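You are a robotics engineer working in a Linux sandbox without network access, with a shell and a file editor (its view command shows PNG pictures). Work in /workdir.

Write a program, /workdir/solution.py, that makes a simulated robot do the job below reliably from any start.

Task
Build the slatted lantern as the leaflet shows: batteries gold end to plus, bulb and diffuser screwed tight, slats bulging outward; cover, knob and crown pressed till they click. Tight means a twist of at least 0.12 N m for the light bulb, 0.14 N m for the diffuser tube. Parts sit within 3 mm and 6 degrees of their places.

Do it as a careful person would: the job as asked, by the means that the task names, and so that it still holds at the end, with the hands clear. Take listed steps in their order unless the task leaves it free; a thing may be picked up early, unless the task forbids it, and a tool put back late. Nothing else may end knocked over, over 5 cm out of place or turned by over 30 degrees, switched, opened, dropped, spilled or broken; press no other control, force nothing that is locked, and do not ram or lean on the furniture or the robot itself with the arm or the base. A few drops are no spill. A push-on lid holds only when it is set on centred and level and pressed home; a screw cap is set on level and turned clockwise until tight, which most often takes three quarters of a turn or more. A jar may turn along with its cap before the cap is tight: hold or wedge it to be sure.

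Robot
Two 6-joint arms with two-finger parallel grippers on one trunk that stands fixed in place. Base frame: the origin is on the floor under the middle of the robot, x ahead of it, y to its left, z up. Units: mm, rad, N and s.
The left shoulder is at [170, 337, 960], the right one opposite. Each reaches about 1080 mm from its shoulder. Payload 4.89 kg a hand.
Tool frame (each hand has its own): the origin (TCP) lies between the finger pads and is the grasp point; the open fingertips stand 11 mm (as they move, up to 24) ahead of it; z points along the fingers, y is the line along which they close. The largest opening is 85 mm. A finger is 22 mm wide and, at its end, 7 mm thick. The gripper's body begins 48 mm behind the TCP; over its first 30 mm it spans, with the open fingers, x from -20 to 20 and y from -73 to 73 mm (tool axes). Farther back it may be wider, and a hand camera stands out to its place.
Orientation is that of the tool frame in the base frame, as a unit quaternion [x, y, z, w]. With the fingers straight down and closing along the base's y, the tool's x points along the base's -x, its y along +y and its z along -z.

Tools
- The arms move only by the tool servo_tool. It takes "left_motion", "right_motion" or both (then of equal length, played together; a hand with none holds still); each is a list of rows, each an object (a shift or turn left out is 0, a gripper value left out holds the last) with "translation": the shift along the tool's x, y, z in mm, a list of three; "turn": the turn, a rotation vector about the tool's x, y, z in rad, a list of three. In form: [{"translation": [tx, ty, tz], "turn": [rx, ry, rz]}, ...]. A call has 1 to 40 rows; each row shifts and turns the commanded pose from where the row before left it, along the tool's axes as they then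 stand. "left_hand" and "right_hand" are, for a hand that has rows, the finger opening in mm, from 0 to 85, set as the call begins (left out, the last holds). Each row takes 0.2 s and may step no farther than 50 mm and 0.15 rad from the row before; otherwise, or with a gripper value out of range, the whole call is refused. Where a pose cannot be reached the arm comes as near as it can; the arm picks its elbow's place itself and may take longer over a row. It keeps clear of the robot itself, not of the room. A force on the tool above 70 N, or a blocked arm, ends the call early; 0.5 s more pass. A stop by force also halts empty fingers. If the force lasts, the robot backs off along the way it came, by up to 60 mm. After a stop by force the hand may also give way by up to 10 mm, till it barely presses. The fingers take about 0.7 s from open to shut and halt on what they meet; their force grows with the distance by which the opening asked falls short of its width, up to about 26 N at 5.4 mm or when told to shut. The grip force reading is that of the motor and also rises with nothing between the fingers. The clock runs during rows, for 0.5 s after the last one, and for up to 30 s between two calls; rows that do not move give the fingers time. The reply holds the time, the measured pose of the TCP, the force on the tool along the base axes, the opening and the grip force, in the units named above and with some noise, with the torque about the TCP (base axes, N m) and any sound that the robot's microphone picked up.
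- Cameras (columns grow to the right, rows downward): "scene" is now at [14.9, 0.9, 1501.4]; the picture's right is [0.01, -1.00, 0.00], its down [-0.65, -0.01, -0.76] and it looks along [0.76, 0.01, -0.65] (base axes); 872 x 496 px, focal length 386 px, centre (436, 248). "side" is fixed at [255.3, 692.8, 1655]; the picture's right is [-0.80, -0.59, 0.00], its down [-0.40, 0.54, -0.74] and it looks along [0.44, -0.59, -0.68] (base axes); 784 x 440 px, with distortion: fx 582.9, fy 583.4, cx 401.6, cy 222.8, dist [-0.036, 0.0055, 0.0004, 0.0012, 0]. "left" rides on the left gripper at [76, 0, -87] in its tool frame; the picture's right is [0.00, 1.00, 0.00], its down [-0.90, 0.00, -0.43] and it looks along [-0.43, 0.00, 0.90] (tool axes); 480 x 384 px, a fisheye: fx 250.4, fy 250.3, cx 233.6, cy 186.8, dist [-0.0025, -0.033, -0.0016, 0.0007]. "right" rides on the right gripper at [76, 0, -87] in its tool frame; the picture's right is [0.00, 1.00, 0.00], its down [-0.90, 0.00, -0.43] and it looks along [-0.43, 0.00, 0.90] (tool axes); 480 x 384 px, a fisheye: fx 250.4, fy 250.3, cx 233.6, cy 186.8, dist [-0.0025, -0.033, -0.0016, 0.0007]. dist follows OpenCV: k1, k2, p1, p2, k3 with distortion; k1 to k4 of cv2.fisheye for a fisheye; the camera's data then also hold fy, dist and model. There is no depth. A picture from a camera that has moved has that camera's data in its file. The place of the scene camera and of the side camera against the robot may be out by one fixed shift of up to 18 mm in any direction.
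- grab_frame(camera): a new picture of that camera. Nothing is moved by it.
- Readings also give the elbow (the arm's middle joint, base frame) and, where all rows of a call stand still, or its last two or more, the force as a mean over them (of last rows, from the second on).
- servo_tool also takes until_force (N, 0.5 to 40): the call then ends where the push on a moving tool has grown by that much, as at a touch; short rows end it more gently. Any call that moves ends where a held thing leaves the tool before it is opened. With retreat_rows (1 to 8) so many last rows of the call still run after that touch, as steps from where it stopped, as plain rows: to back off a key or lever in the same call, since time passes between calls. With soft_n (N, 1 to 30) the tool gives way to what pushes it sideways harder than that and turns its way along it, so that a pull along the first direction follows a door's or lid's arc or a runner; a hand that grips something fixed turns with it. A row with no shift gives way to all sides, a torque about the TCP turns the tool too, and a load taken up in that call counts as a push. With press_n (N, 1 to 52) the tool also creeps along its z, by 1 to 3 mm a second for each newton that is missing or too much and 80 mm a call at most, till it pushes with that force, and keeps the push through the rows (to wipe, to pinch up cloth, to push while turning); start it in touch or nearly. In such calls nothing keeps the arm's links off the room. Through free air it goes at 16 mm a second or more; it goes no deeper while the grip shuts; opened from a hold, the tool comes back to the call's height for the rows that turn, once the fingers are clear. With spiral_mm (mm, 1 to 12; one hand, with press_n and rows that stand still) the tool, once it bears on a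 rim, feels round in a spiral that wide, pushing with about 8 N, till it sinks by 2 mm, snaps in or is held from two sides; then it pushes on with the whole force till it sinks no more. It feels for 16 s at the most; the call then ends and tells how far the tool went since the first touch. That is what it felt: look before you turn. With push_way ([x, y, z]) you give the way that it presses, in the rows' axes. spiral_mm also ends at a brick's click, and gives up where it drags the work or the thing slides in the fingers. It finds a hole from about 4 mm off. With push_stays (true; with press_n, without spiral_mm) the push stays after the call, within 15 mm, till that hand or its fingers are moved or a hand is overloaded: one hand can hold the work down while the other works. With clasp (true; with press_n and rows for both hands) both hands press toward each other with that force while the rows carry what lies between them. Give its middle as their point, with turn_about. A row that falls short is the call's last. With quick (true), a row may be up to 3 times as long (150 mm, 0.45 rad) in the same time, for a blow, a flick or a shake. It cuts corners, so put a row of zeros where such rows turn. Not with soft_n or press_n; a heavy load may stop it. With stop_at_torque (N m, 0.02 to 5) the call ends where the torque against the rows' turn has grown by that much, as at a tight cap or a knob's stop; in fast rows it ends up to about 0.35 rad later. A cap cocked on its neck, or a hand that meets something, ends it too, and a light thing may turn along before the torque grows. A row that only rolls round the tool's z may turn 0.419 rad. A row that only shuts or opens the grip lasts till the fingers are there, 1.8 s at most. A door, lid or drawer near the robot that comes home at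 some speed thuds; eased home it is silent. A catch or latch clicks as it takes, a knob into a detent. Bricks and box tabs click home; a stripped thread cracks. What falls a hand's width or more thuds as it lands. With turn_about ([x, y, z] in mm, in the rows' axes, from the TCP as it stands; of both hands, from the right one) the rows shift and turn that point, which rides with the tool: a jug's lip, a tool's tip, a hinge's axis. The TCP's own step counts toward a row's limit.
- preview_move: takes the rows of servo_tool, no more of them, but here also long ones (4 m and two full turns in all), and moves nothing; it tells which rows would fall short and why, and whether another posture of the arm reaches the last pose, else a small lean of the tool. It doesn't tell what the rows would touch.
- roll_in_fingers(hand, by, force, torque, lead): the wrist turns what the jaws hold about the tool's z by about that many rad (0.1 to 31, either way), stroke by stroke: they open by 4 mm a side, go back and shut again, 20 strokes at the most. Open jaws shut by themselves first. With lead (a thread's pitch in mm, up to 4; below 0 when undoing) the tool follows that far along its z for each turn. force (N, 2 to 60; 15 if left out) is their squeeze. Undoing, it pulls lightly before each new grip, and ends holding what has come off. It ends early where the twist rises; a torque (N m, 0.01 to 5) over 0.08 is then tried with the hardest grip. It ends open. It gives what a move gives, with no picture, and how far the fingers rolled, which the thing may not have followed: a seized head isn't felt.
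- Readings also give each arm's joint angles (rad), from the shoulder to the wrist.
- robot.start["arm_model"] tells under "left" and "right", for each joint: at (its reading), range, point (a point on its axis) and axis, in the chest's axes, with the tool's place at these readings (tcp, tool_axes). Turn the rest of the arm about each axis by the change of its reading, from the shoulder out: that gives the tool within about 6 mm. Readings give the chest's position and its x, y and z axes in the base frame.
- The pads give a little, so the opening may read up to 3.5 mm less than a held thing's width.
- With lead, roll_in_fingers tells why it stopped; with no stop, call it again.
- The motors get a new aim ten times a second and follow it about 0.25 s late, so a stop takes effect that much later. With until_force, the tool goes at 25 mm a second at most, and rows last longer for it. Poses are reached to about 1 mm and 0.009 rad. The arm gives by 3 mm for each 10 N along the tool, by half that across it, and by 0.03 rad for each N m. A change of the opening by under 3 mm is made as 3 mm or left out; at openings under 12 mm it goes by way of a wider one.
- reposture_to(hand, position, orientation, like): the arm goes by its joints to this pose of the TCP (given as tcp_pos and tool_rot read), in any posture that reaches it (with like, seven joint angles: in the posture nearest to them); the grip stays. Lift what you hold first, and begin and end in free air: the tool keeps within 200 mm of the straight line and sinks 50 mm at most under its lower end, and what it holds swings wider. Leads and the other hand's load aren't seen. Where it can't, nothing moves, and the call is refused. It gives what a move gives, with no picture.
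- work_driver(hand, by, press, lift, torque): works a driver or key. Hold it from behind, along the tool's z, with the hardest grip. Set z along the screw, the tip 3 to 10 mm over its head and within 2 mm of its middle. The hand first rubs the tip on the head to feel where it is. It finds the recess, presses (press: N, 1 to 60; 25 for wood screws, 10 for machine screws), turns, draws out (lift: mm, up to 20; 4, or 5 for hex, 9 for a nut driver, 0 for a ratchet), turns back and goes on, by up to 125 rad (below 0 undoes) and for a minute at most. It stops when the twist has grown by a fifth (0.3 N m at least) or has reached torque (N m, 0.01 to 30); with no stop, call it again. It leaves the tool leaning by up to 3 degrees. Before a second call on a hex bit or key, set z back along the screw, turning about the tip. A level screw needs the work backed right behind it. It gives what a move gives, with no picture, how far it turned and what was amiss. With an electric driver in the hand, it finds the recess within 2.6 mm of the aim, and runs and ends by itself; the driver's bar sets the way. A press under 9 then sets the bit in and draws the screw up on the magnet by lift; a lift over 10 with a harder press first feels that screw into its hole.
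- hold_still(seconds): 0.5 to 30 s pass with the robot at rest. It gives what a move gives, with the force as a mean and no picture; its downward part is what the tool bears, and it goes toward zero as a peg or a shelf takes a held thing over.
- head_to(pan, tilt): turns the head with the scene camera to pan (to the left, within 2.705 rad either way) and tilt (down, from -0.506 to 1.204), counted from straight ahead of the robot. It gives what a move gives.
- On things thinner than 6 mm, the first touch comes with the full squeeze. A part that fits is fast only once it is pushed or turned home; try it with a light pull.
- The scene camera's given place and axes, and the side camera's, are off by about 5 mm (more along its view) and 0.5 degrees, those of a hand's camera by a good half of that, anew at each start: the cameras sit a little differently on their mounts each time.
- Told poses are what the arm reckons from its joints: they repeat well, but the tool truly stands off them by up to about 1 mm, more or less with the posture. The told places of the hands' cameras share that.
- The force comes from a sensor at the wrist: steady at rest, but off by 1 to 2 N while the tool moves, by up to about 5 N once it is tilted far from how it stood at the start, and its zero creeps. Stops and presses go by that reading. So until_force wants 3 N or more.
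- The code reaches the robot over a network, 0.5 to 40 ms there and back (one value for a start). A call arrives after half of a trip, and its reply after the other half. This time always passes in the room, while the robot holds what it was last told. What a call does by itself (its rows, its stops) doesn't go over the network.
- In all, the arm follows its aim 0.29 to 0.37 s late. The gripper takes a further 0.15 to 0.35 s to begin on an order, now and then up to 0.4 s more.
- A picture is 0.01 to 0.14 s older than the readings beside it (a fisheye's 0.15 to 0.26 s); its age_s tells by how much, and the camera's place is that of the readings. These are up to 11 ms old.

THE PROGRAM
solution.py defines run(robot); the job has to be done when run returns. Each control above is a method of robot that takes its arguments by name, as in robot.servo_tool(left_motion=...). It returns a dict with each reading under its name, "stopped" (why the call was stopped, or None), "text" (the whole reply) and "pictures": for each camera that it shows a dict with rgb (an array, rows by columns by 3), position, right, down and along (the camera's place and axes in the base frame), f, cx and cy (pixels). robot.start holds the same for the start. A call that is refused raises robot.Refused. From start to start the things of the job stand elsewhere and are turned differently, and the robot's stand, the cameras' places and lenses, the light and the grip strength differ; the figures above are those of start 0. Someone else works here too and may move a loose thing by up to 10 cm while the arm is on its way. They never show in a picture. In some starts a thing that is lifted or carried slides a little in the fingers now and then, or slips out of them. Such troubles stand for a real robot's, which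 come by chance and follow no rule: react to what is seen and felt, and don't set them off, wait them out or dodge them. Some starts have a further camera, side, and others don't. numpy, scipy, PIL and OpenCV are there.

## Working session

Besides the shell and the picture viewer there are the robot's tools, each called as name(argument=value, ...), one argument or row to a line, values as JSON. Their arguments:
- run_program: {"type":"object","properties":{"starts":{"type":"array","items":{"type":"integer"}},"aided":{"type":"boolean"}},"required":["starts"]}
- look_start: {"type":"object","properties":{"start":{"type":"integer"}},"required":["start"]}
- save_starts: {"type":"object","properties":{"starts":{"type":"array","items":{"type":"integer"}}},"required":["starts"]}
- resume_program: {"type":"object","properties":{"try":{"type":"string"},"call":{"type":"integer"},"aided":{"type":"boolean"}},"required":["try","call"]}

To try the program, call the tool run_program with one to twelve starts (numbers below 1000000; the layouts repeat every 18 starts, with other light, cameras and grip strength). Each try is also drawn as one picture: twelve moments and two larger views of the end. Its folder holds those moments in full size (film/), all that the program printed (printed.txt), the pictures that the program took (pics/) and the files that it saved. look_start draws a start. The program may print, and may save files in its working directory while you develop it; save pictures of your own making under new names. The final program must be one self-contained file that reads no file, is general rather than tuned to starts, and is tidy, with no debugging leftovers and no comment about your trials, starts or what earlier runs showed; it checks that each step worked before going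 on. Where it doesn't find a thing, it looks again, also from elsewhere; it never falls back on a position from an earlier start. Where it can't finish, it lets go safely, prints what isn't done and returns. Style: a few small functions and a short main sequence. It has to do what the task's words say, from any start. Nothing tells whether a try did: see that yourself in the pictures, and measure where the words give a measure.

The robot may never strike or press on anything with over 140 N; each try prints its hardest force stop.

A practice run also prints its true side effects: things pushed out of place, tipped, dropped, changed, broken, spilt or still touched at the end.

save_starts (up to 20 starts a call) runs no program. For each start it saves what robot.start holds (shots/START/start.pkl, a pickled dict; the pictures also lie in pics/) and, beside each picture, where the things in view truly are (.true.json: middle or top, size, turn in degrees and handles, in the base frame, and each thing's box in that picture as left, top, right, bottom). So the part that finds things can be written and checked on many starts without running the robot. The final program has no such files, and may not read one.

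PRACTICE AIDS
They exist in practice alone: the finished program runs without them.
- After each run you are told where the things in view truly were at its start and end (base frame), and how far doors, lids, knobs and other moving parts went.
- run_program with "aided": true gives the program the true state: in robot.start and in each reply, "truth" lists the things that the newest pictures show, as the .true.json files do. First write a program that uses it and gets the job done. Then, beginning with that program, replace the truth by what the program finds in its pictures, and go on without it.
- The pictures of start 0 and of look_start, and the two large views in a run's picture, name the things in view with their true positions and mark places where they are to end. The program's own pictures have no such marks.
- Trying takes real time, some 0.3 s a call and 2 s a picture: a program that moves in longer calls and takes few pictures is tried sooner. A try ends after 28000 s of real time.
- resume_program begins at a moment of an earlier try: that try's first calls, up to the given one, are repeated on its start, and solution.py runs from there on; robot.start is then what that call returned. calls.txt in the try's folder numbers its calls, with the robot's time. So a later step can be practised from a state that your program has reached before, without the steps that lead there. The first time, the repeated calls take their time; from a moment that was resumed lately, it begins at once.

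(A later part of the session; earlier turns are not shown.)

run_program(
  starts=[69,70,71,72,73,74,75,76,77,78,79,80],
  aided=true,
)

```text
start 69: the program ran to its end; ended at 1790 s after 960 calls; force stops 0; side effects: none; picture: runs/029_start69/film.png
truly, at the start (base frame, mm): lantern base middle [836.0, 51.0, 773.0], turned -91.0 degrees; pale slat middle [853.0, 398.0, 816.0], turned -178.0 degrees; dark slat middle [859.0, 268.0, 816.0], turned -178.0 degrees; pale slat middle [855.0, 356.0, 816.0], turned -178.0 degrees; dark slat middle [860.0, 224.0, 816.0], turned -178.0 degrees; pale slat middle [857.0, 312.0, 816.0], turned -178.0 degrees; dark slat middle [754.0, 394.0, 816.0], turned -178.0 degrees; pale slat middle [757.0, 306.0, 816.0], turned -178.0 degrees; dark slat middle [755.0, 352.0, 816.0], turned -178.0 degrees; pale slat middle [760.0, 220.0, 816.0], turned -178.0 degrees; dark slat middle [759.0, 262.0, 816.0], turned -178.0 degrees; reflector ring middle [790.0, -133.0, 750.0], turned -90.0 degrees; lantern battery middle [775.0, -317.0, 751.0], turned -90.0 degrees; lantern battery middle [725.0, -317.0, 751.0], turned -90.0 degrees; battery cover middle [728.0, -242.0, 754.0], turned -90.0 degrees; dimmer knob middle [727.0, -133.0, 752.0], turned -90.0 degrees
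truly, at the end (base frame, mm): lantern base middle [770.0, 50.0, 773.0], turned -91.0 degrees; pale slat middle [747.0, 14.0, 831.0], turned -145.0 degrees; dark slat middle [780.0, 110.0, 831.0], turned 107.0 degrees; pale slat middle [749.0, 88.0, 831.0], turned 143.0 degrees; dark slat middle [850.0, 85.0, 831.0], turned 35.0 degrees; pale slat middle [816.0, -11.0, 831.0], turned -73.0 degrees; dark slat middle [735.0, 51.0, 831.0], turned 179.0 degrees; pale slat middle [819.0, 109.0, 831.0], turned 71.0 degrees; dark slat middle [777.0, -10.0, 831.0], turned -109.0 degrees; pale slat middle [861.0, 48.0, 831.0], turned -1.0 degrees; dark slat middle [849.0, 13.0, 832.0], turned -37.0 degrees; reflector ring middle [799.0, 49.0, 794.0], turned -93.0 degrees; lantern battery middle [699.0, 81.0, 768.0], turned -91.0 degrees; lantern battery middle [681.0, 81.0, 768.0], turned -91.0 degrees; battery cover middle [690.0, 80.0, 770.0], turned 89.0 degrees; dimmer knob middle [688.0, 2.0, 769.0], turned -2.0 degrees
fit_cap: the cover is not where it was seen

start 70: the program ran to its end; ended at 3162 s after 1882 calls; force stops 0; side effects: sl tray tipped; sl slat on the floor; sl slat on the floor; sl slat on the floor; sl slat on the floor; picture: runs/029_start70/film.png
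truly, at the start (base frame, mm): lantern base middle [815.0, 55.0, 773.0], turned -95.0 degrees; pale slat middle [853.0, 391.0, 816.0], turned -176.0 degrees; dark slat middle [861.0, 262.0, 816.0], turned -176.0 degrees; pale slat middle [856.0, 349.0, 816.0], turned -176.0 degrees; dark slat middle [864.0, 218.0, 816.0], turned -176.0 degrees; pale slat middle [858.0, 305.0, 816.0], turned -176.0 degrees; dark slat middle [753.0, 384.0, 816.0], turned -176.0 degrees; pale slat middle [759.0, 297.0, 816.0], turned -176.0 degrees; dark slat middle [756.0, 343.0, 816.0], turned -176.0 degrees; pale slat middle [764.0, 211.0, 816.0], turned -176.0 degrees; dark slat middle [761.0, 253.0, 816.0], turned -176.0 degrees; reflector ring middle [797.0, -126.0, 750.0], turned -89.0 degrees; lantern battery middle [784.0, -310.0, 751.0], turned -89.0 degrees; lantern battery middle [734.0, -311.0, 751.0], turned -89.0 degrees; battery cover middle [742.0, -226.0, 754.0], turned 135.0 degrees; dimmer knob middle [734.0, -126.0, 752.0], turned -89.0 degrees
truly, at the end (base frame, mm): lantern base middle [771.0, 54.0, 773.0], turned -95.0 degrees; pale slat middle [813.0, -9.0, 831.0], turned -77.0 degrees; dark slat middle [274.0, -182.0, 6.0], turned -48.0 degrees; pale slat middle [347.0, -224.0, 2.0], turned 52.0 degrees; dark slat middle [369.0, 199.0, 2.0], turned 86.0 degrees; pale slat middle [751.0, 93.0, 831.0], turned 139.0 degrees; dark slat middle [318.0, 88.0, 2.0], turned 142.0 degrees; pale slat middle [861.0, 47.0, 831.0], turned -5.0 degrees; dark slat middle [316.0, 9.0, 6.0], turned -110.0 degrees; pale slat middle [823.0, 110.0, 831.0], turned 67.0 degrees; dark slat middle [514.0, -98.0, 2.0], turned 118.0 degrees; reflector ring middle [799.0, 52.0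, 794.0], turned -90.0 degrees; lantern battery middle [701.0, 89.0, 768.0], turned -95.0 degrees; lantern battery middle [683.0, 90.0, 768.0], turned -95.0 degrees; battery cover middle [692.0, 89.0, 770.0], turned 85.0 degrees; dimmer knob middle [686.0, 11.0, 769.0], turned -4.0 degrees
fit_slat: the slat slipped out of the fingers
fit_slat: the slat is not where it was seen
fit_slat: the slat is not to be seen
fit_slat: the slat is not to be seen
fit_slat: the slat is not to be seen
fit_slat: the slat is not to be seen
fit_slat: the fingers met something on the way to the slat
fit_slat: the slat is not to be seen
fit_slat: the slat is not to be seen
fit_slat: the slat is not to be seen
fit_slat: the fingers met something on the way to the slat
fit_slat: the slat is not to be seen
fit_slat: the slat is not to be seen
fit_slat: the slat is not to be seen
fit_slat: the slat is not to be seen
fit_slat: the slat is not to be seen
fit_slat: the slat is not to be seen
fit_slat: the slat is not to be seen
fit_slat: the slat is not to be seen
fit_slat: the slat is not to be seen
fit_slat: the slat is not to be seen
fit_slat: the slat is not to be seen
fit_slat: the slat is not to be seen
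fit_slat: the slat is not to be seen
fit_slat: the slat is not to be seen
fit_slat: the slat is not to be seen
fit_slat: the slat is not to be seen
fit_slat: the slat is not to be seen
fit_slat: the slat is not to be seen
fit_slat: the slat is not to be seen
fit_slat: the slat is not to be seen
Not done: fit_slat did not work. Missing: ['crown', 'slat']

start 71: the program ran to its end; ended at 1736 s after 927 calls; force stops 0; side effects: none; picture: runs/029_start71/film.png
truly, at the start (base frame, mm): lantern base middle [834.0, 53.0, 773.0], turned -86.0 degrees; pale slat middle [855.0, 399.0, 816.0], turned -177.0 degrees; dark slat middle [861.0, 270.0, 816.0], turned -177.0 degrees; pale slat middle [857.0, 358.0, 816.0], turned -177.0 degrees; dark slat middle [864.0, 226.0, 816.0], turned -177.0 degrees; pale slat middle [859.0, 314.0, 816.0], turned -177.0 degrees; dark slat middle [755.0, 394.0, 816.0], turned -177.0 degrees; pale slat middle [759.0, 306.0, 816.0], turned -177.0 degrees; dark slat middle [757.0, 353.0, 816.0], turned -177.0 degrees; pale slat middle [764.0, 221.0, 816.0], turned -177.0 degrees; dark slat middle [762.0, 262.0, 816.0], turned -177.0 degrees; reflector ring middle [793.0, -130.0, 750.0], turned -90.0 degrees; lantern battery middle [779.0, -314.0, 751.0], turned -90.0 degrees; lantern battery middle [729.0, -314.0, 751.0], turned -90.0 degrees; battery cover middle [756.0, -237.0, 754.0], turned -99.0 degrees; dimmer knob middle [730.0, -130.0, 752.0], turned -90.0 degrees
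truly, at the end (base frame, mm): lantern base middle [768.0, 55.0, 773.0], turned -89.0 degrees; pale slat middle [745.0, 19.0, 832.0], turned -143.0 degrees; dark slat middle [775.0, 115.0, 831.0], turned 109.0 degrees; pale slat middle [744.0, 91.0, 831.0], turned 145.0 degrees; dark slat middle [847.0, 92.0, 832.0], turned 37.0 degrees; pale slat middle [817.0, -4.0, 831.0], turned -71.0 degrees; dark slat middle [732.0, 56.0, 832.0], turned -179.0 degrees; pale slat middle [814.0, 116.0, 831.0], turned 73.0 degrees; dark slat middle [777.0, -5.0, 831.0], turned -107.0 degrees; pale slat middle [859.0, 57.0, 831.0], turned 1.0 degrees; dark slat middle [848.0, 19.0, 831.0], turned -35.0 degrees; reflector ring middle [795.0, 56.0, 794.0], turned -91.0 degrees; lantern battery middle [695.0, 82.0, 768.0], turned -89.0 degrees; lantern battery middle [677.0, 82.0, 768.0], turned -88.0 degrees; battery cover middle [686.0, 81.0, 770.0], turned -89.0 degrees; dimmer knob middle [688.0, 3.0, 769.0], turned 1.0 degrees

start 72: the program ran to its end; ended at 1754 s after 923 calls; force stops 0; side effects: none; picture: runs/029_start72/film.png
truly, at the start (base frame, mm): lantern base middle [834.0, 59.0, 773.0], turned -91.0 degrees; pale slat middle [860.0, 382.0, 816.0], turned 180.0 degrees; dark slat middle [860.0, 253.0, 816.0], turned 180.0 degrees; pale slat middle [860.0, 341.0, 816.0], turned 180.0 degrees; dark slat middle [860.0, 209.0, 816.0], turned 180.0 degrees; pale slat middle [860.0, 297.0, 816.0], turned 180.0 degrees; dark slat middle [760.0, 383.0, 816.0], turned 180.0 degrees; pale slat middle [760.0, 295.0, 816.0], turned 180.0 degrees; dark slat middle [760.0, 341.0, 816.0], turned 180.0 degrees; pale slat middle [760.0, 209.0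, 816.0], turned 180.0 degrees; dark slat middle [760.0, 251.0, 816.0], turned 180.0 degrees; reflector ring middle [797.0, -131.0, 750.0], turned -89.0 degrees; lantern battery middle [784.0, -315.0, 751.0], turned -89.0 degrees; lantern battery middle [734.0, -316.0, 751.0], turned -89.0 degrees; battery cover middle [739.0, -219.0, 754.0], turned -89.0 degrees; dimmer knob middle [734.0, -132.0, 752.0], turned -89.0 degrees
truly, at the end (base frame, mm): lantern base middle [764.0, 58.0, 773.0], turned -89.0 degrees; pale slat middle [742.0, 20.0, 831.0], turned -143.0 degrees; dark slat middle [769.0, 118.0, 832.0], turned 109.0 degrees; pale slat middle [740.0, 95.0, 831.0], turned 145.0 degrees; dark slat middle [842.0, 97.0, 831.0], turned 37.0 degrees; pale slat middle [813.0, -1.0, 831.0], turned -71.0 degrees; dark slat middle [729.0, 57.0, 831.0], turned -179.0 degrees; pale slat middle [810.0, 119.0, 831.0], turned 73.0 degrees; dark slat middle [775.0, -2.0, 832.0], turned -107.0 degrees; pale slat middle [855.0, 60.0, 831.0], turned 1.0 degrees; dark slat middle [843.0, 21.0, 832.0], turned -35.0 degrees; reflector ring middle [792.0, 59.0, 794.0], turned -89.0 degrees; lantern battery middle [691.0, 85.0, 768.0], turned -89.0 degrees; lantern battery middle [674.0, 85.0, 768.0], turned -89.0 degrees; battery cover middle [682.0, 85.0, 770.0], turned -89.0 degrees; dimmer knob middle [684.0, 7.0, 769.0], turned 2.0 degrees

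start 73: the program ran to its end; ended at 1706 s after 947 calls; force stops 0; side effects: none; picture: runs/029_start73/film.png
truly, at the start (base frame, mm): lantern base middle [730.0, -42.0, 773.0], turned -94.0 degrees; pale slat middle [779.0, 277.0, 816.0], turned 180.0 degrees; dark slat middle [779.0, 147.0, 816.0], turned -180.0 degrees; pale slat middle [779.0, 235.0, 816.0], turned -180.0 degrees; dark slat middle [779.0, 103.0, 816.0], turned -180.0 degrees; pale slat middle [779.0, 191.0, 816.0], turned -180.0 degrees; dark slat middle [679.0, 277.0, 816.0], turned 180.0 degrees; pale slat middle [679.0, 189.0, 816.0], turned 180.0 degrees; dark slat middle [679.0, 235.0, 816.0], turned -180.0 degrees; pale slat middle [679.0, 103.0, 816.0], turned -180.0 degrees; dark slat middle [679.0, 145.0, 816.0], turned 180.0 degrees; reflector ring middle [693.0, -230.0, 750.0], turned -90.0 degrees; lantern battery middle [679.0, -414.0, 751.0], turned -90.0 degrees; lantern battery middle [629.0, -414.0, 751.0], turned -90.0 degrees; battery cover middle [674.0, -304.0, 754.0], turned 38.0 degrees; dimmer knob middle [630.0, -230.0, 752.0], turned -90.0 degrees
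truly, at the end (base frame, mm): lantern base middle [727.0, -42.0, 773.0], turned -93.0 degrees; pale slat middle [702.0, -78.0, 831.0], turned -147.0 degrees; dark slat middle [804.0, -84.0, 831.0], turned -39.0 degrees; pale slat middle [706.0, -4.0, 831.0], turned 141.0 degrees; dark slat middle [808.0, -10.0, 831.0], turned 33.0 degrees; pale slat middle [778.0, 15.0, 831.0], turned 69.0 degrees; dark slat middle [692.0, -41.0, 831.0], turned 177.0 degrees; pale slat middle [773.0, -105.0, 832.0], turned -75.0 degrees; dark slat middle [732.0, -103.0, 831.0], turned -111.0 degrees; pale slat middle [818.0, -47.0, 831.0], turned -3.0 degrees; dark slat middle [739.0, 17.0, 831.0], turned 105.0 degrees; reflector ring middle [754.0, -44.0, 794.0], turned -90.0 degrees; lantern battery middle [657.0, -10.0, 768.0], turned -93.0 degrees; lantern battery middle [639.0, -9.0, 768.0], turned -93.0 degrees; battery cover middle [648.0, -10.0, 770.0], turned 87.0 degrees; dimmer knob middle [643.0, -88.0, 769.0], turned -4.0 degrees

start 74: the program ran to its end; ended at 1645 s after 910 calls; force stops 0; side effects: none; picture: runs/029_start74/film.png
truly, at the start (base frame, mm): lantern base middle [746.0, -5.0, 773.0], turned -87.0 degrees; pale slat middle [771.0, 317.0, 816.0], turned 175.0 degrees; dark slat middle [759.0, 188.0, 816.0], turned 175.0 degrees; pale slat middle [767.0, 276.0, 816.0], turned 175.0 degrees; dark slat middle [755.0, 144.0, 816.0], turned 175.0 degrees; pale slat middle [763.0, 232.0, 816.0], turned 175.0 degrees; dark slat middle [672.0, 326.0, 816.0], turned 175.0 degrees; pale slat middle [664.0, 238.0, 816.0], turned 175.0 degrees; dark slat middle [668.0, 285.0, 816.0], turned 175.0 degrees; pale slat middle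 [656.0, 153.0, 816.0], turned 175.0 degrees; dark slat middle [660.0, 195.0, 816.0], turned 175.0 degrees; reflector ring middle [693.0, -180.0, 750.0], turned -90.0 degrees; lantern battery middle [679.0, -364.0, 751.0], turned -90.0 degrees; lantern battery middle [629.0, -364.0, 751.0], turned -90.0 degrees; battery cover middle [624.0, -246.0, 754.0], turned -88.0 degrees; dimmer knob middle [630.0, -180.0, 752.0], turned -90.0 degrees
truly, at the end (base frame, mm): lantern base middle [746.0, -5.0, 773.0], turned -87.0 degrees; pale slat middle [725.0, -43.0, 831.0], turned -141.0 degrees; dark slat middle [827.0, -39.0, 831.0], turned -33.0 degrees; pale slat middle [721.0, 31.0, 831.0], turned 147.0 degrees; dark slat middle [823.0, 36.0, 831.0], turned 39.0 degrees; pale slat middle [790.0, 57.0, 831.0], turned 75.0 degrees; dark slat middle [711.0, -7.0, 831.0], turned -177.0 degrees; pale slat middle [796.0, -63.0, 831.0], turned -69.0 degrees; dark slat middle [757.0, -65.0, 831.0], turned -105.0 degrees; pale slat middle [837.0, -1.0, 831.0], turned 3.0 degrees; dark slat middle [751.0, 55.0, 831.0], turned 111.0 degrees; reflector ring middle [774.0, -4.0, 794.0], turned -90.0 degrees; lantern battery middle [673.0, 20.0, 768.0], turned -87.0 degrees; lantern battery middle [655.0, 19.0, 768.0], turned -87.0 degrees; battery cover middle [664.0, 19.0, 770.0], turned -87.0 degrees; dimmer knob middle [667.0, -59.0, 769.0], turned -86.0 degrees

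start 75: the program ran to its end; ended at 1782 s after 931 calls; force stops 0; side effects: none; picture: runs/029_start75/film.png
truly, at the start (base frame, mm): lantern base middle [891.0, 52.0, 773.0], turned -93.0 degrees; pale slat middle [923.0, 373.0, 816.0], turned 178.0 degrees; dark slat middle [918.0, 244.0, 816.0], turned 178.0 degrees; pale slat middle [922.0, 332.0, 816.0], turned 178.0 degrees; dark slat middle [916.0, 200.0, 816.0], turned 178.0 degrees; pale slat middle [920.0, 288.0, 816.0], turned 178.0 degrees; dark slat middle [824.0, 378.0, 816.0], turned 178.0 degrees; pale slat middle [820.0, 290.0, 816.0], turned 178.0 degrees; dark slat middle [822.0, 336.0, 816.0], turned 178.0 degrees; pale slat middle [816.0, 204.0, 816.0], turned 178.0 degrees; dark slat middle [818.0, 246.0, 816.0], turned 178.0 degrees; reflector ring middle [843.0, -130.0, 750.0], turned -90.0 degrees; lantern battery middle [829.0, -314.0, 751.0], turned -90.0 degrees; lantern battery middle [779.0, -314.0, 751.0], turned -90.0 degrees; battery cover middle [830.0, -205.0, 754.0], turned 87.0 degrees; dimmer knob middle [780.0, -130.0, 752.0], turned -90.0 degrees
truly, at the end (base frame, mm): lantern base middle [769.0, 49.0, 772.0], turned -89.0 degrees; pale slat middle [745.0, 13.0, 830.0], turned -143.0 degrees; dark slat middle [776.0, 109.0, 831.0], turned 109.0 degrees; pale slat middle [745.0, 86.0, 830.0], turned 145.0 degrees; dark slat middle [846.0, 89.0, 831.0], turned 37.0 degrees; pale slat middle [817.0, -10.0, 831.0], turned -71.0 degrees; dark slat middle [733.0, 48.0, 830.0], turned -179.0 degrees; pale slat middle [815.0, 110.0, 831.0], turned 73.0 degrees; dark slat middle [777.0, -10.0, 831.0], turned -107.0 degrees; pale slat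 middle [859.0, 51.0, 832.0], turned 1.0 degrees; dark slat middle [848.0, 13.0, 831.0], turned -35.0 degrees; reflector ring middle [797.0, 50.0, 793.0], turned -90.0 degrees; lantern battery middle [697.0, 76.0, 766.0], turned -89.0 degrees; lantern battery middle [679.0, 76.0, 766.0], turned -90.0 degrees; battery cover middle [688.0, 75.0, 768.0], turned 91.0 degrees; dimmer knob middle [689.0, -3.0, 767.0], turned 1.0 degrees

start 76: the program ran to its end; ended at 1839 s after 1028 calls; force stops 0; side effects: none; picture: runs/029_start76/film.png
truly, at the start (base frame, mm): lantern base middle [844.0, 10.0, 773.0], turned -86.0 degrees; pale slat middle [879.0, 327.0, 816.0], turned 180.0 degrees; dark slat middle [879.0, 197.0, 816.0], turned -180.0 degrees; pale slat middle [879.0, 285.0, 816.0], turned -180.0 degrees; dark slat middle [879.0, 153.0, 816.0], turned -180.0 degrees; pale slat middle [879.0, 241.0, 816.0], turned -180.0 degrees; dark slat middle [779.0, 327.0, 816.0], turned 180.0 degrees; pale slat middle [779.0, 239.0, 816.0], turned 180.0 degrees; dark slat middle [779.0, 285.0, 816.0], turned -180.0 degrees; pale slat middle [779.0, 153.0, 816.0], turned -180.0 degrees; dark slat middle [779.0, 195.0, 816.0], turned 180.0 degrees; reflector ring middle [795.0, -188.0, 750.0], turned -90.0 degrees; lantern battery middle [782.0, -372.0, 751.0], turned -90.0 degrees; lantern battery middle [732.0, -372.0, 751.0], turned -90.0 degrees; battery cover middle [772.0, -278.0, 754.0], turned 146.0 degrees; dimmer knob middle [732.0, -188.0, 752.0], turned -90.0 degrees
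truly, at the end (base frame, mm): lantern base middle [760.0, 12.0, 773.0], turned -89.0 degrees; pale slat middle [737.0, -25.0, 831.0], turned -143.0 degrees; dark slat middle [768.0, 72.0, 831.0], turned 109.0 degrees; pale slat middle [735.0, 48.0, 832.0], turned 145.0 degrees; dark slat middle [839.0, 50.0, 831.0], turned 37.0 degrees; pale slat middle [808.0, -47.0, 831.0], turned -71.0 degrees; dark slat middle [725.0, 10.0, 832.0], turned -179.0 degrees; pale slat middle [807.0, 73.0, 831.0], turned 73.0 degrees; dark slat middle [769.0, -48.0, 831.0], turned -107.0 degrees; pale slat middle [851.0, 15.0, 832.0], turned 1.0 degrees; dark slat middle [839.0, -24.0, 831.0], turned -35.0 degrees; reflector ring middle [788.0, 13.0, 794.0], turned -90.0 degrees; lantern battery middle [687.0, 40.0, 768.0], turned -89.0 degrees; lantern battery middle [670.0, 40.0, 768.0], turned -89.0 degrees; battery cover middle [678.0, 39.0, 770.0], turned 91.0 degrees; dimmer knob middle [679.0, -39.0, 769.0], turned 0.0 degrees

start 77: the program ran to its end; ended at 2977 s after 1646 calls; force stops 0; side effects: none; picture: runs/029_start77/film.png
truly, at the start (base frame, mm): lantern base middle [784.0, -6.0, 773.0], turned 90.0 degrees; pale slat middle [836.0, 327.0, 816.0], turned -175.0 degrees; dark slat middle [848.0, 198.0, 816.0], turned -175.0 degrees; pale slat middle [840.0, 286.0, 816.0], turned -175.0 degrees; dark slat middle [852.0, 155.0, 816.0], turned -175.0 degrees; pale slat middle [844.0, 242.0, 816.0], turned -175.0 degrees; dark slat middle [737.0, 318.0, 816.0], turned -175.0 degrees; pale slat middle [744.0, 231.0, 816.0], turned -175.0 degrees; dark slat middle [740.0, 277.0, 816.0], turned -175.0 degrees; pale slat middle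 [752.0, 146.0, 816.0], turned -175.0 degrees; dark slat middle [748.0, 187.0, 816.0], turned -175.0 degrees; reflector ring middle [793.0, -180.0, 750.0], turned -90.0 degrees; lantern battery middle [779.0, -364.0, 751.0], turned -90.0 degrees; lantern battery middle [729.0, -364.0, 751.0], turned -90.0 degrees; battery cover middle [735.0, -268.0, 754.0], turned -90.0 degrees; dimmer knob middle [730.0, -180.0, 752.0], turned -90.0 degrees
truly, at the end (base frame, mm): lantern base middle [758.0, -2.0, 773.0], turned 94.0 degrees; pale slat middle [713.0, -65.0, 832.0], turned -104.0 degrees; dark slat middle [754.0, -62.0, 831.0], turned -68.0 degrees; pale slat middle [705.0, 53.0, 832.0], turned 112.0 degrees; dark slat middle [744.0, 58.0, 832.0], turned 76.0 degrees; pale slat middle [806.0, 237.0, 769.0], turned 14.0 degrees; dark slat middle [682.0, -45.0, 831.0], turned -140.0 degrees; pale slat middle [784.0, -37.0, 831.0], turned -32.0 degrees; dark slat middle [677.0, 29.0, 831.0], turned 148.0 degrees; pale slat middle [778.0, 38.0, 832.0], turned 40.0 degrees; dark slat middle [793.0, 0.0, 831.0], turned 4.0 degrees; reflector ring middle [730.0, -4.0, 794.0], turned -90.0 degrees; lantern battery middle [850.0, -25.0, 768.0], turned 94.0 degrees; lantern battery middle [832.0, -26.0, 768.0], turned 94.0 degrees; battery cover middle [841.0, -25.0, 770.0], turned -86.0 degrees; dimmer knob middle [836.0, 53.0, 769.0], turned 4.0 degrees
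fit_slat: the slat slipped out of the fingers
fit_slat: the slat is not to be seen
fit_slat: the slat is not to be seen
fit_slat: the slat is not to be seen
fit_slat: the slat is not to be seen
fit_slat: the slat is not to be seen
fit_slat: the slat is not to be seen
fit_slat: the slat is not to be seen
fit_slat: the slat is not to be seen
fit_slat: the slat is not to be seen
fit_slat: the slat is not to be seen
fit_slat: the slat is not to be seen
fit_slat: the slat is not to be seen
fit_slat: the slat is not to be seen
fit_slat: the slat is not to be seen
fit_slat: the slat is not to be seen
fit_slat: the slat is not to be seen
fit_slat: the slat is not to be seen
fit_slat: the slat is not to be seen
fit_slat: the slat is not to be seen
fit_slat: the slat is not to be seen
Not done: fit_slat did not work. Missing: ['crown', 'slat']

start 78: the program ran to its end; ended at 1719 s after 924 calls; force stops 0; side effects: none; picture: runs/029_start78/film.png
truly, at the start (base frame, mm): lantern base middle [875.0, 3.0, 773.0], turned -86.0 degrees; pale slat middle [909.0, 329.0, 816.0], turned 175.0 degrees; dark slat middle [899.0, 200.0, 816.0], turned 176.0 degrees; pale slat middle [906.0, 288.0, 816.0], turned 176.0 degrees; dark slat middle [896.0, 157.0, 816.0], turned 176.0 degrees; pale slat middle [903.0, 244.0, 816.0], turned 176.0 degrees; dark slat middle [810.0, 337.0, 816.0], turned 175.0 degrees; pale slat middle [803.0, 250.0, 816.0], turned 175.0 degrees; dark slat middle [806.0, 296.0, 816.0], turned 176.0 degrees; pale slat middle [796.0, 164.0, 816.0], turned 176.0 degrees; dark slat middle [799.0, 206.0, 816.0], turned 175.0 degrees; reflector ring middle [843.0, -180.0, 750.0], turned -90.0 degrees; lantern battery middle [829.0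, -364.0, 751.0], turned -90.0 degrees; lantern battery middle [779.0, -364.0, 751.0], turned -90.0 degrees; battery cover middle [785.0, -268.0, 754.0], turned -90.0 degrees; dimmer knob middle [780.0, -180.0, 752.0], turned -90.0 degrees
truly, at the end (base frame, mm): lantern base middle [754.0, 7.0, 772.0], turned -92.0 degrees; pale slat middle [729.0, -30.0, 830.0], turned -146.0 degrees; dark slat middle [762.0, 66.0, 830.0], turned 106.0 degrees; pale slat middle [732.0, 44.0, 830.0], turned 142.0 degrees; dark slat middle [834.0, 41.0, 831.0], turned 34.0 degrees; pale slat middle [799.0, -55.0, 831.0], turned -74.0 degrees; dark slat middle [718.0, 8.0, 830.0], turned 178.0 degrees; pale slat middle [801.0, 65.0, 831.0], turned 70.0 degrees; dark slat middle [760.0, -54.0, 830.0], turned -110.0 degrees; pale slat middle [845.0, 3.0, 832.0], turned -2.0 degrees; dark slat middle [831.0, -33.0, 831.0], turned -38.0 degrees; reflector ring middle [781.0, 6.0, 793.0], turned -92.0 degrees; lantern battery middle [683.0, 38.0, 766.0], turned -92.0 degrees; lantern battery middle [666.0, 39.0, 766.0], turned -92.0 degrees; battery cover middle [674.0, 37.0, 768.0], turned -92.0 degrees; dimmer knob middle [672.0, -40.0, 767.0], turned -2.0 degrees

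start 79: the program ran to its end; ended at 1690 s after 960 calls; force stops 0; side effects: none; picture: runs/029_start79/film.png
truly, at the start (base frame, mm): lantern base middle [782.0, 62.0, 773.0], turned -89.0 degrees; pale slat middle [855.0, 380.0, 816.0], turned -180.0 degrees; dark slat middle [856.0, 250.0, 816.0], turned -180.0 degrees; pale slat middle [855.0, 338.0, 816.0], turned -180.0 degrees; dark slat middle [856.0, 206.0, 816.0], turned -180.0 degrees; pale slat middle [856.0, 294.0, 816.0], turned -180.0 degrees; dark slat middle [755.0, 379.0, 816.0], turned -180.0 degrees; pale slat middle [756.0, 291.0, 816.0], turned -180.0 degrees; dark slat middle [755.0, 338.0, 816.0], turned -180.0 degrees; pale slat middle [756.0, 206.0, 816.0], turned -180.0 degrees; dark slat middle [756.0, 247.0, 816.0], turned -180.0 degrees; reflector ring middle [793.0, -130.0, 750.0], turned -90.0 degrees; lantern battery middle [779.0, -314.0, 751.0], turned -90.0 degrees; lantern battery middle [729.0, -314.0, 751.0], turned -90.0 degrees; battery cover middle [775.0, -201.0, 754.0], turned -7.0 degrees; dimmer knob middle [730.0, -130.0, 752.0], turned -90.0 degrees
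truly, at the end (base frame, mm): lantern base middle [765.0, 62.0, 773.0], turned -88.0 degrees; pale slat middle [745.0, 23.0, 832.0], turned -142.0 degrees; dark slat middle [770.0, 121.0, 832.0], turned 110.0 degrees; pale slat middle [741.0, 98.0, 831.0], turned 146.0 degrees; dark slat middle [843.0, 102.0, 831.0], turned 38.0 degrees; pale slat middle [815.0, 4.0, 831.0], turned -70.0 degrees; dark slat middle [731.0, 61.0, 831.0], turned -178.0 degrees; pale slat middle [811.0, 123.0, 831.0], turned 74.0 degrees; dark slat middle [778.0, 2.0, 832.0], turned -106.0 degrees; pale slat middle [856.0, 65.0, 831.0], turned 2.0 degrees; dark slat middle [845.0, 28.0, 831.0], turned -34.0 degrees; reflector ring middle [793.0, 63.0, 794.0], turned -90.0 degrees; lantern battery middle [692.0, 88.0, 768.0], turned -88.0 degrees; lantern battery middle [675.0, 87.0, 768.0], turned -88.0 degrees; battery cover middle [684.0, 87.0, 770.0], turned -88.0 degrees; dimmer knob middle [686.0, 9.0, 769.0], turned 2.0 degrees

start 80: the program ran to its end; ended at 1725 s after 957 calls; force stops 0; side effects: none; picture: runs/029_start80/film.png
truly, at the start (base frame, mm): lantern base middle [800.0, 1.0, 773.0], turned -86.0 degrees; pale slat middle [864.0, 322.0, 816.0], turned 174.0 degrees; dark slat middle [851.0, 194.0, 816.0], turned 174.0 degrees; pale slat middle [859.0, 281.0, 816.0], turned 174.0 degrees; dark slat middle [847.0, 150.0, 816.0], turned 174.0 degrees; pale slat middle [855.0, 238.0, 816.0], turned 174.0 degrees; dark slat middle [764.0, 332.0, 816.0], turned 174.0 degrees; pale slat middle [755.0, 245.0, 816.0], turned 174.0 degrees; dark slat middle [760.0, 291.0, 816.0], turned 174.0 degrees; pale slat middle [747.0, 160.0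, 816.0], turned 174.0 degrees; dark slat middle [751.0, 201.0, 816.0], turned 174.0 degrees; reflector ring middle [800.0, -182.0, 750.0], turned -89.0 degrees; lantern battery middle [789.0, -366.0, 751.0], turned -89.0 degrees; lantern battery middle [739.0, -367.0, 751.0], turned -89.0 degrees; battery cover middle [765.0, -259.0, 754.0], turned -14.0 degrees; dimmer knob middle [737.0, -183.0, 752.0], turned -89.0 degrees
truly, at the end (base frame, mm): lantern base middle [757.0, 4.0, 773.0], turned -89.0 degrees; pale slat middle [735.0, -34.0, 831.0], turned -143.0 degrees; dark slat middle [766.0, 65.0, 832.0], turned 109.0 degrees; pale slat middle [733.0, 40.0, 831.0], turned 145.0 degrees; dark slat middle [835.0, 42.0, 831.0], turned 37.0 degrees; pale slat middle [805.0, -55.0, 831.0], turned -71.0 degrees; dark slat middle [722.0, 3.0, 831.0], turned -179.0 degrees; pale slat middle [804.0, 65.0, 831.0], turned 73.0 degrees; dark slat middle [767.0, -56.0, 831.0], turned -107.0 degrees; pale slat middle [848.0, 5.0, 831.0], turned 1.0 degrees; dark slat middle [837.0, -32.0, 831.0], turned -35.0 degrees; reflector ring middle [785.0, 4.0, 794.0], turned -89.0 degrees; lantern battery middle [684.0, 31.0, 768.0], turned -89.0 degrees; lantern battery middle [667.0, 31.0, 768.0], turned -89.0 degrees; battery cover middle [676.0, 30.0, 770.0], turned -89.0 degrees; dimmer knob middle [677.0, -48.0, 769.0], turned 2.0 degrees
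```

```bash
cd /workdir && cp -r src src_v8pre && cat lg.sh && ./lg.sh 029_start70 1 9999 'guess|RETR|closer|close|!!|slip|not |drag' | tail -60
```

```text
#!/bin/sh
# lg.sh run_start from to [grep]
sed -n "${2:-1},${3:-9999}p" /workdir/runs/$1/log.txt | sed -e "s/the force on the tool changed by as/STOP/; s/servo {'until_force': \([0-9]*\)}/uf\1/; s/  */ /g; s/\.0\b//g; s/ 0\. 0\. \]/]/; s/ c[0-9]* / /" | grep -E "${4:-.}" | cut -c1-170
[1770s p192] guess 0.63 0.68 [750. -11. 761.] tilt 85 true [813, -9, 831] y-77 t0
[1770s p192] guess 0.59 0.72 [802. -14. 769.] tilt 84 true [813, -9, 831] y-77 t0
[1800s p194] closer NONE
[1816s p196] closer NONE
[1825s p199] RETRIEVED False
[1850s p208] !! fit_slat: the slat is not to be seen
[1868s p214] guess 0.66 0.7 [769. -12. 768.] tilt 96 true [813, -9, 831] y-77 t0
[1900s p216] closer [12.08 -4.1 -9.54] 0.53
[1909s p218] closer NONE
[1918s p221] RETRIEVED False
[1943s p230] !! fit_slat: the slat is not to be seen
[1960s p236] guess 0.64 0.76 [773. -12. 768.] tilt 98 true [813, -9, 831] y-77 t0
[1960s p236] guess 0.65 0.72 [772. -13. 767.] tilt 86 true [813, -9, 831] y-77 t0
[1960s p236] guess 0.63 0.71 [748. -11. 766.] tilt 90 true [813, -9, 831] y-77 t0
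[1992s p238] closer NONE
[2006s p240] closer NONE
[2015s p242] closer [131.21 -11.81 0.55] 0.54
[2029s p244] closer [-3.33 0.45 -1.19] 0.58
[2040s p244] close left hold [-9. 10. 95.] off [ -0.19 -0.15 -24.02 0. -0. 0. ] w 29.3 38.2 hand [710.8 2.3 789.2 -0.1 -0.3 0. ]
[2051s p244] dragged [710. -9. 757.] to [698. -22.]
[2051s p244] !! fit_slat: the fingers met something on the way to the slat
[2080s p253] !! fit_slat: the slat is not to be seen
[2114s p262] RETRIEVED False
[2139s p271] !! fit_slat: the slat is not to be seen
[2172s p280] RETRIEVED False
[2197s p289] !! fit_slat: the slat is not to be seen
[2230s p298] RETRIEVED False
[2255s p307] !! fit_slat: the slat is not to be seen
[2288s p316] RETRIEVED False
[2314s p325] !! fit_slat: the slat is not to be seen
[2347s p334] RETRIEVED False
[2372s p343] !! fit_slat: the slat is not to be seen
[2405s p352] RETRIEVED False
[2430s p361] !! fit_slat: the slat is not to be seen
[2463s p370] RETRIEVED False
[2488s p379] !! fit_slat: the slat is not to be seen
[2522s p388] RETRIEVED False
[2547s p397] !! fit_slat: the slat is not to be seen
[2580s p406] RETRIEVED False
[2605s p415] !! fit_slat: the slat is not to be seen
[2632s p424] !! fit_slat: the slat is not to be seen
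[2666s p433] RETRIEVED False
[2691s p442] !! fit_slat: the slat is not to be seen
[2724s p451] RETRIEVED False
[2749s p460] !! fit_slat: the slat is not to be seen
[2782s p469] RETRIEVED False
[2807s p478] !! fit_slat: the slat is not to be seen
[2840s p487] RETRIEVED False
[2864s p496] !! fit_slat: the slat is not to be seen
[2897s p505] RETRIEVED False
[2922s p514] !! fit_slat: the slat is not to be seen
[2954s p523] RETRIEVED False
[2979s p532] !! fit_slat: the slat is not to be seen
[3012s p541] RETRIEVED False
[3037s p550] !! fit_slat: the slat is not to be seen
[3070s p559] RETRIEVED False
[3096s p568] !! fit_slat: the slat is not to be seen
[3129s p577] RETRIEVED False
[3154s p586] !! fit_slat: the slat is not to be seen
[3158s p586] !! Not done: fit_slat did not work. Missing: ['crown', 'slat']
```

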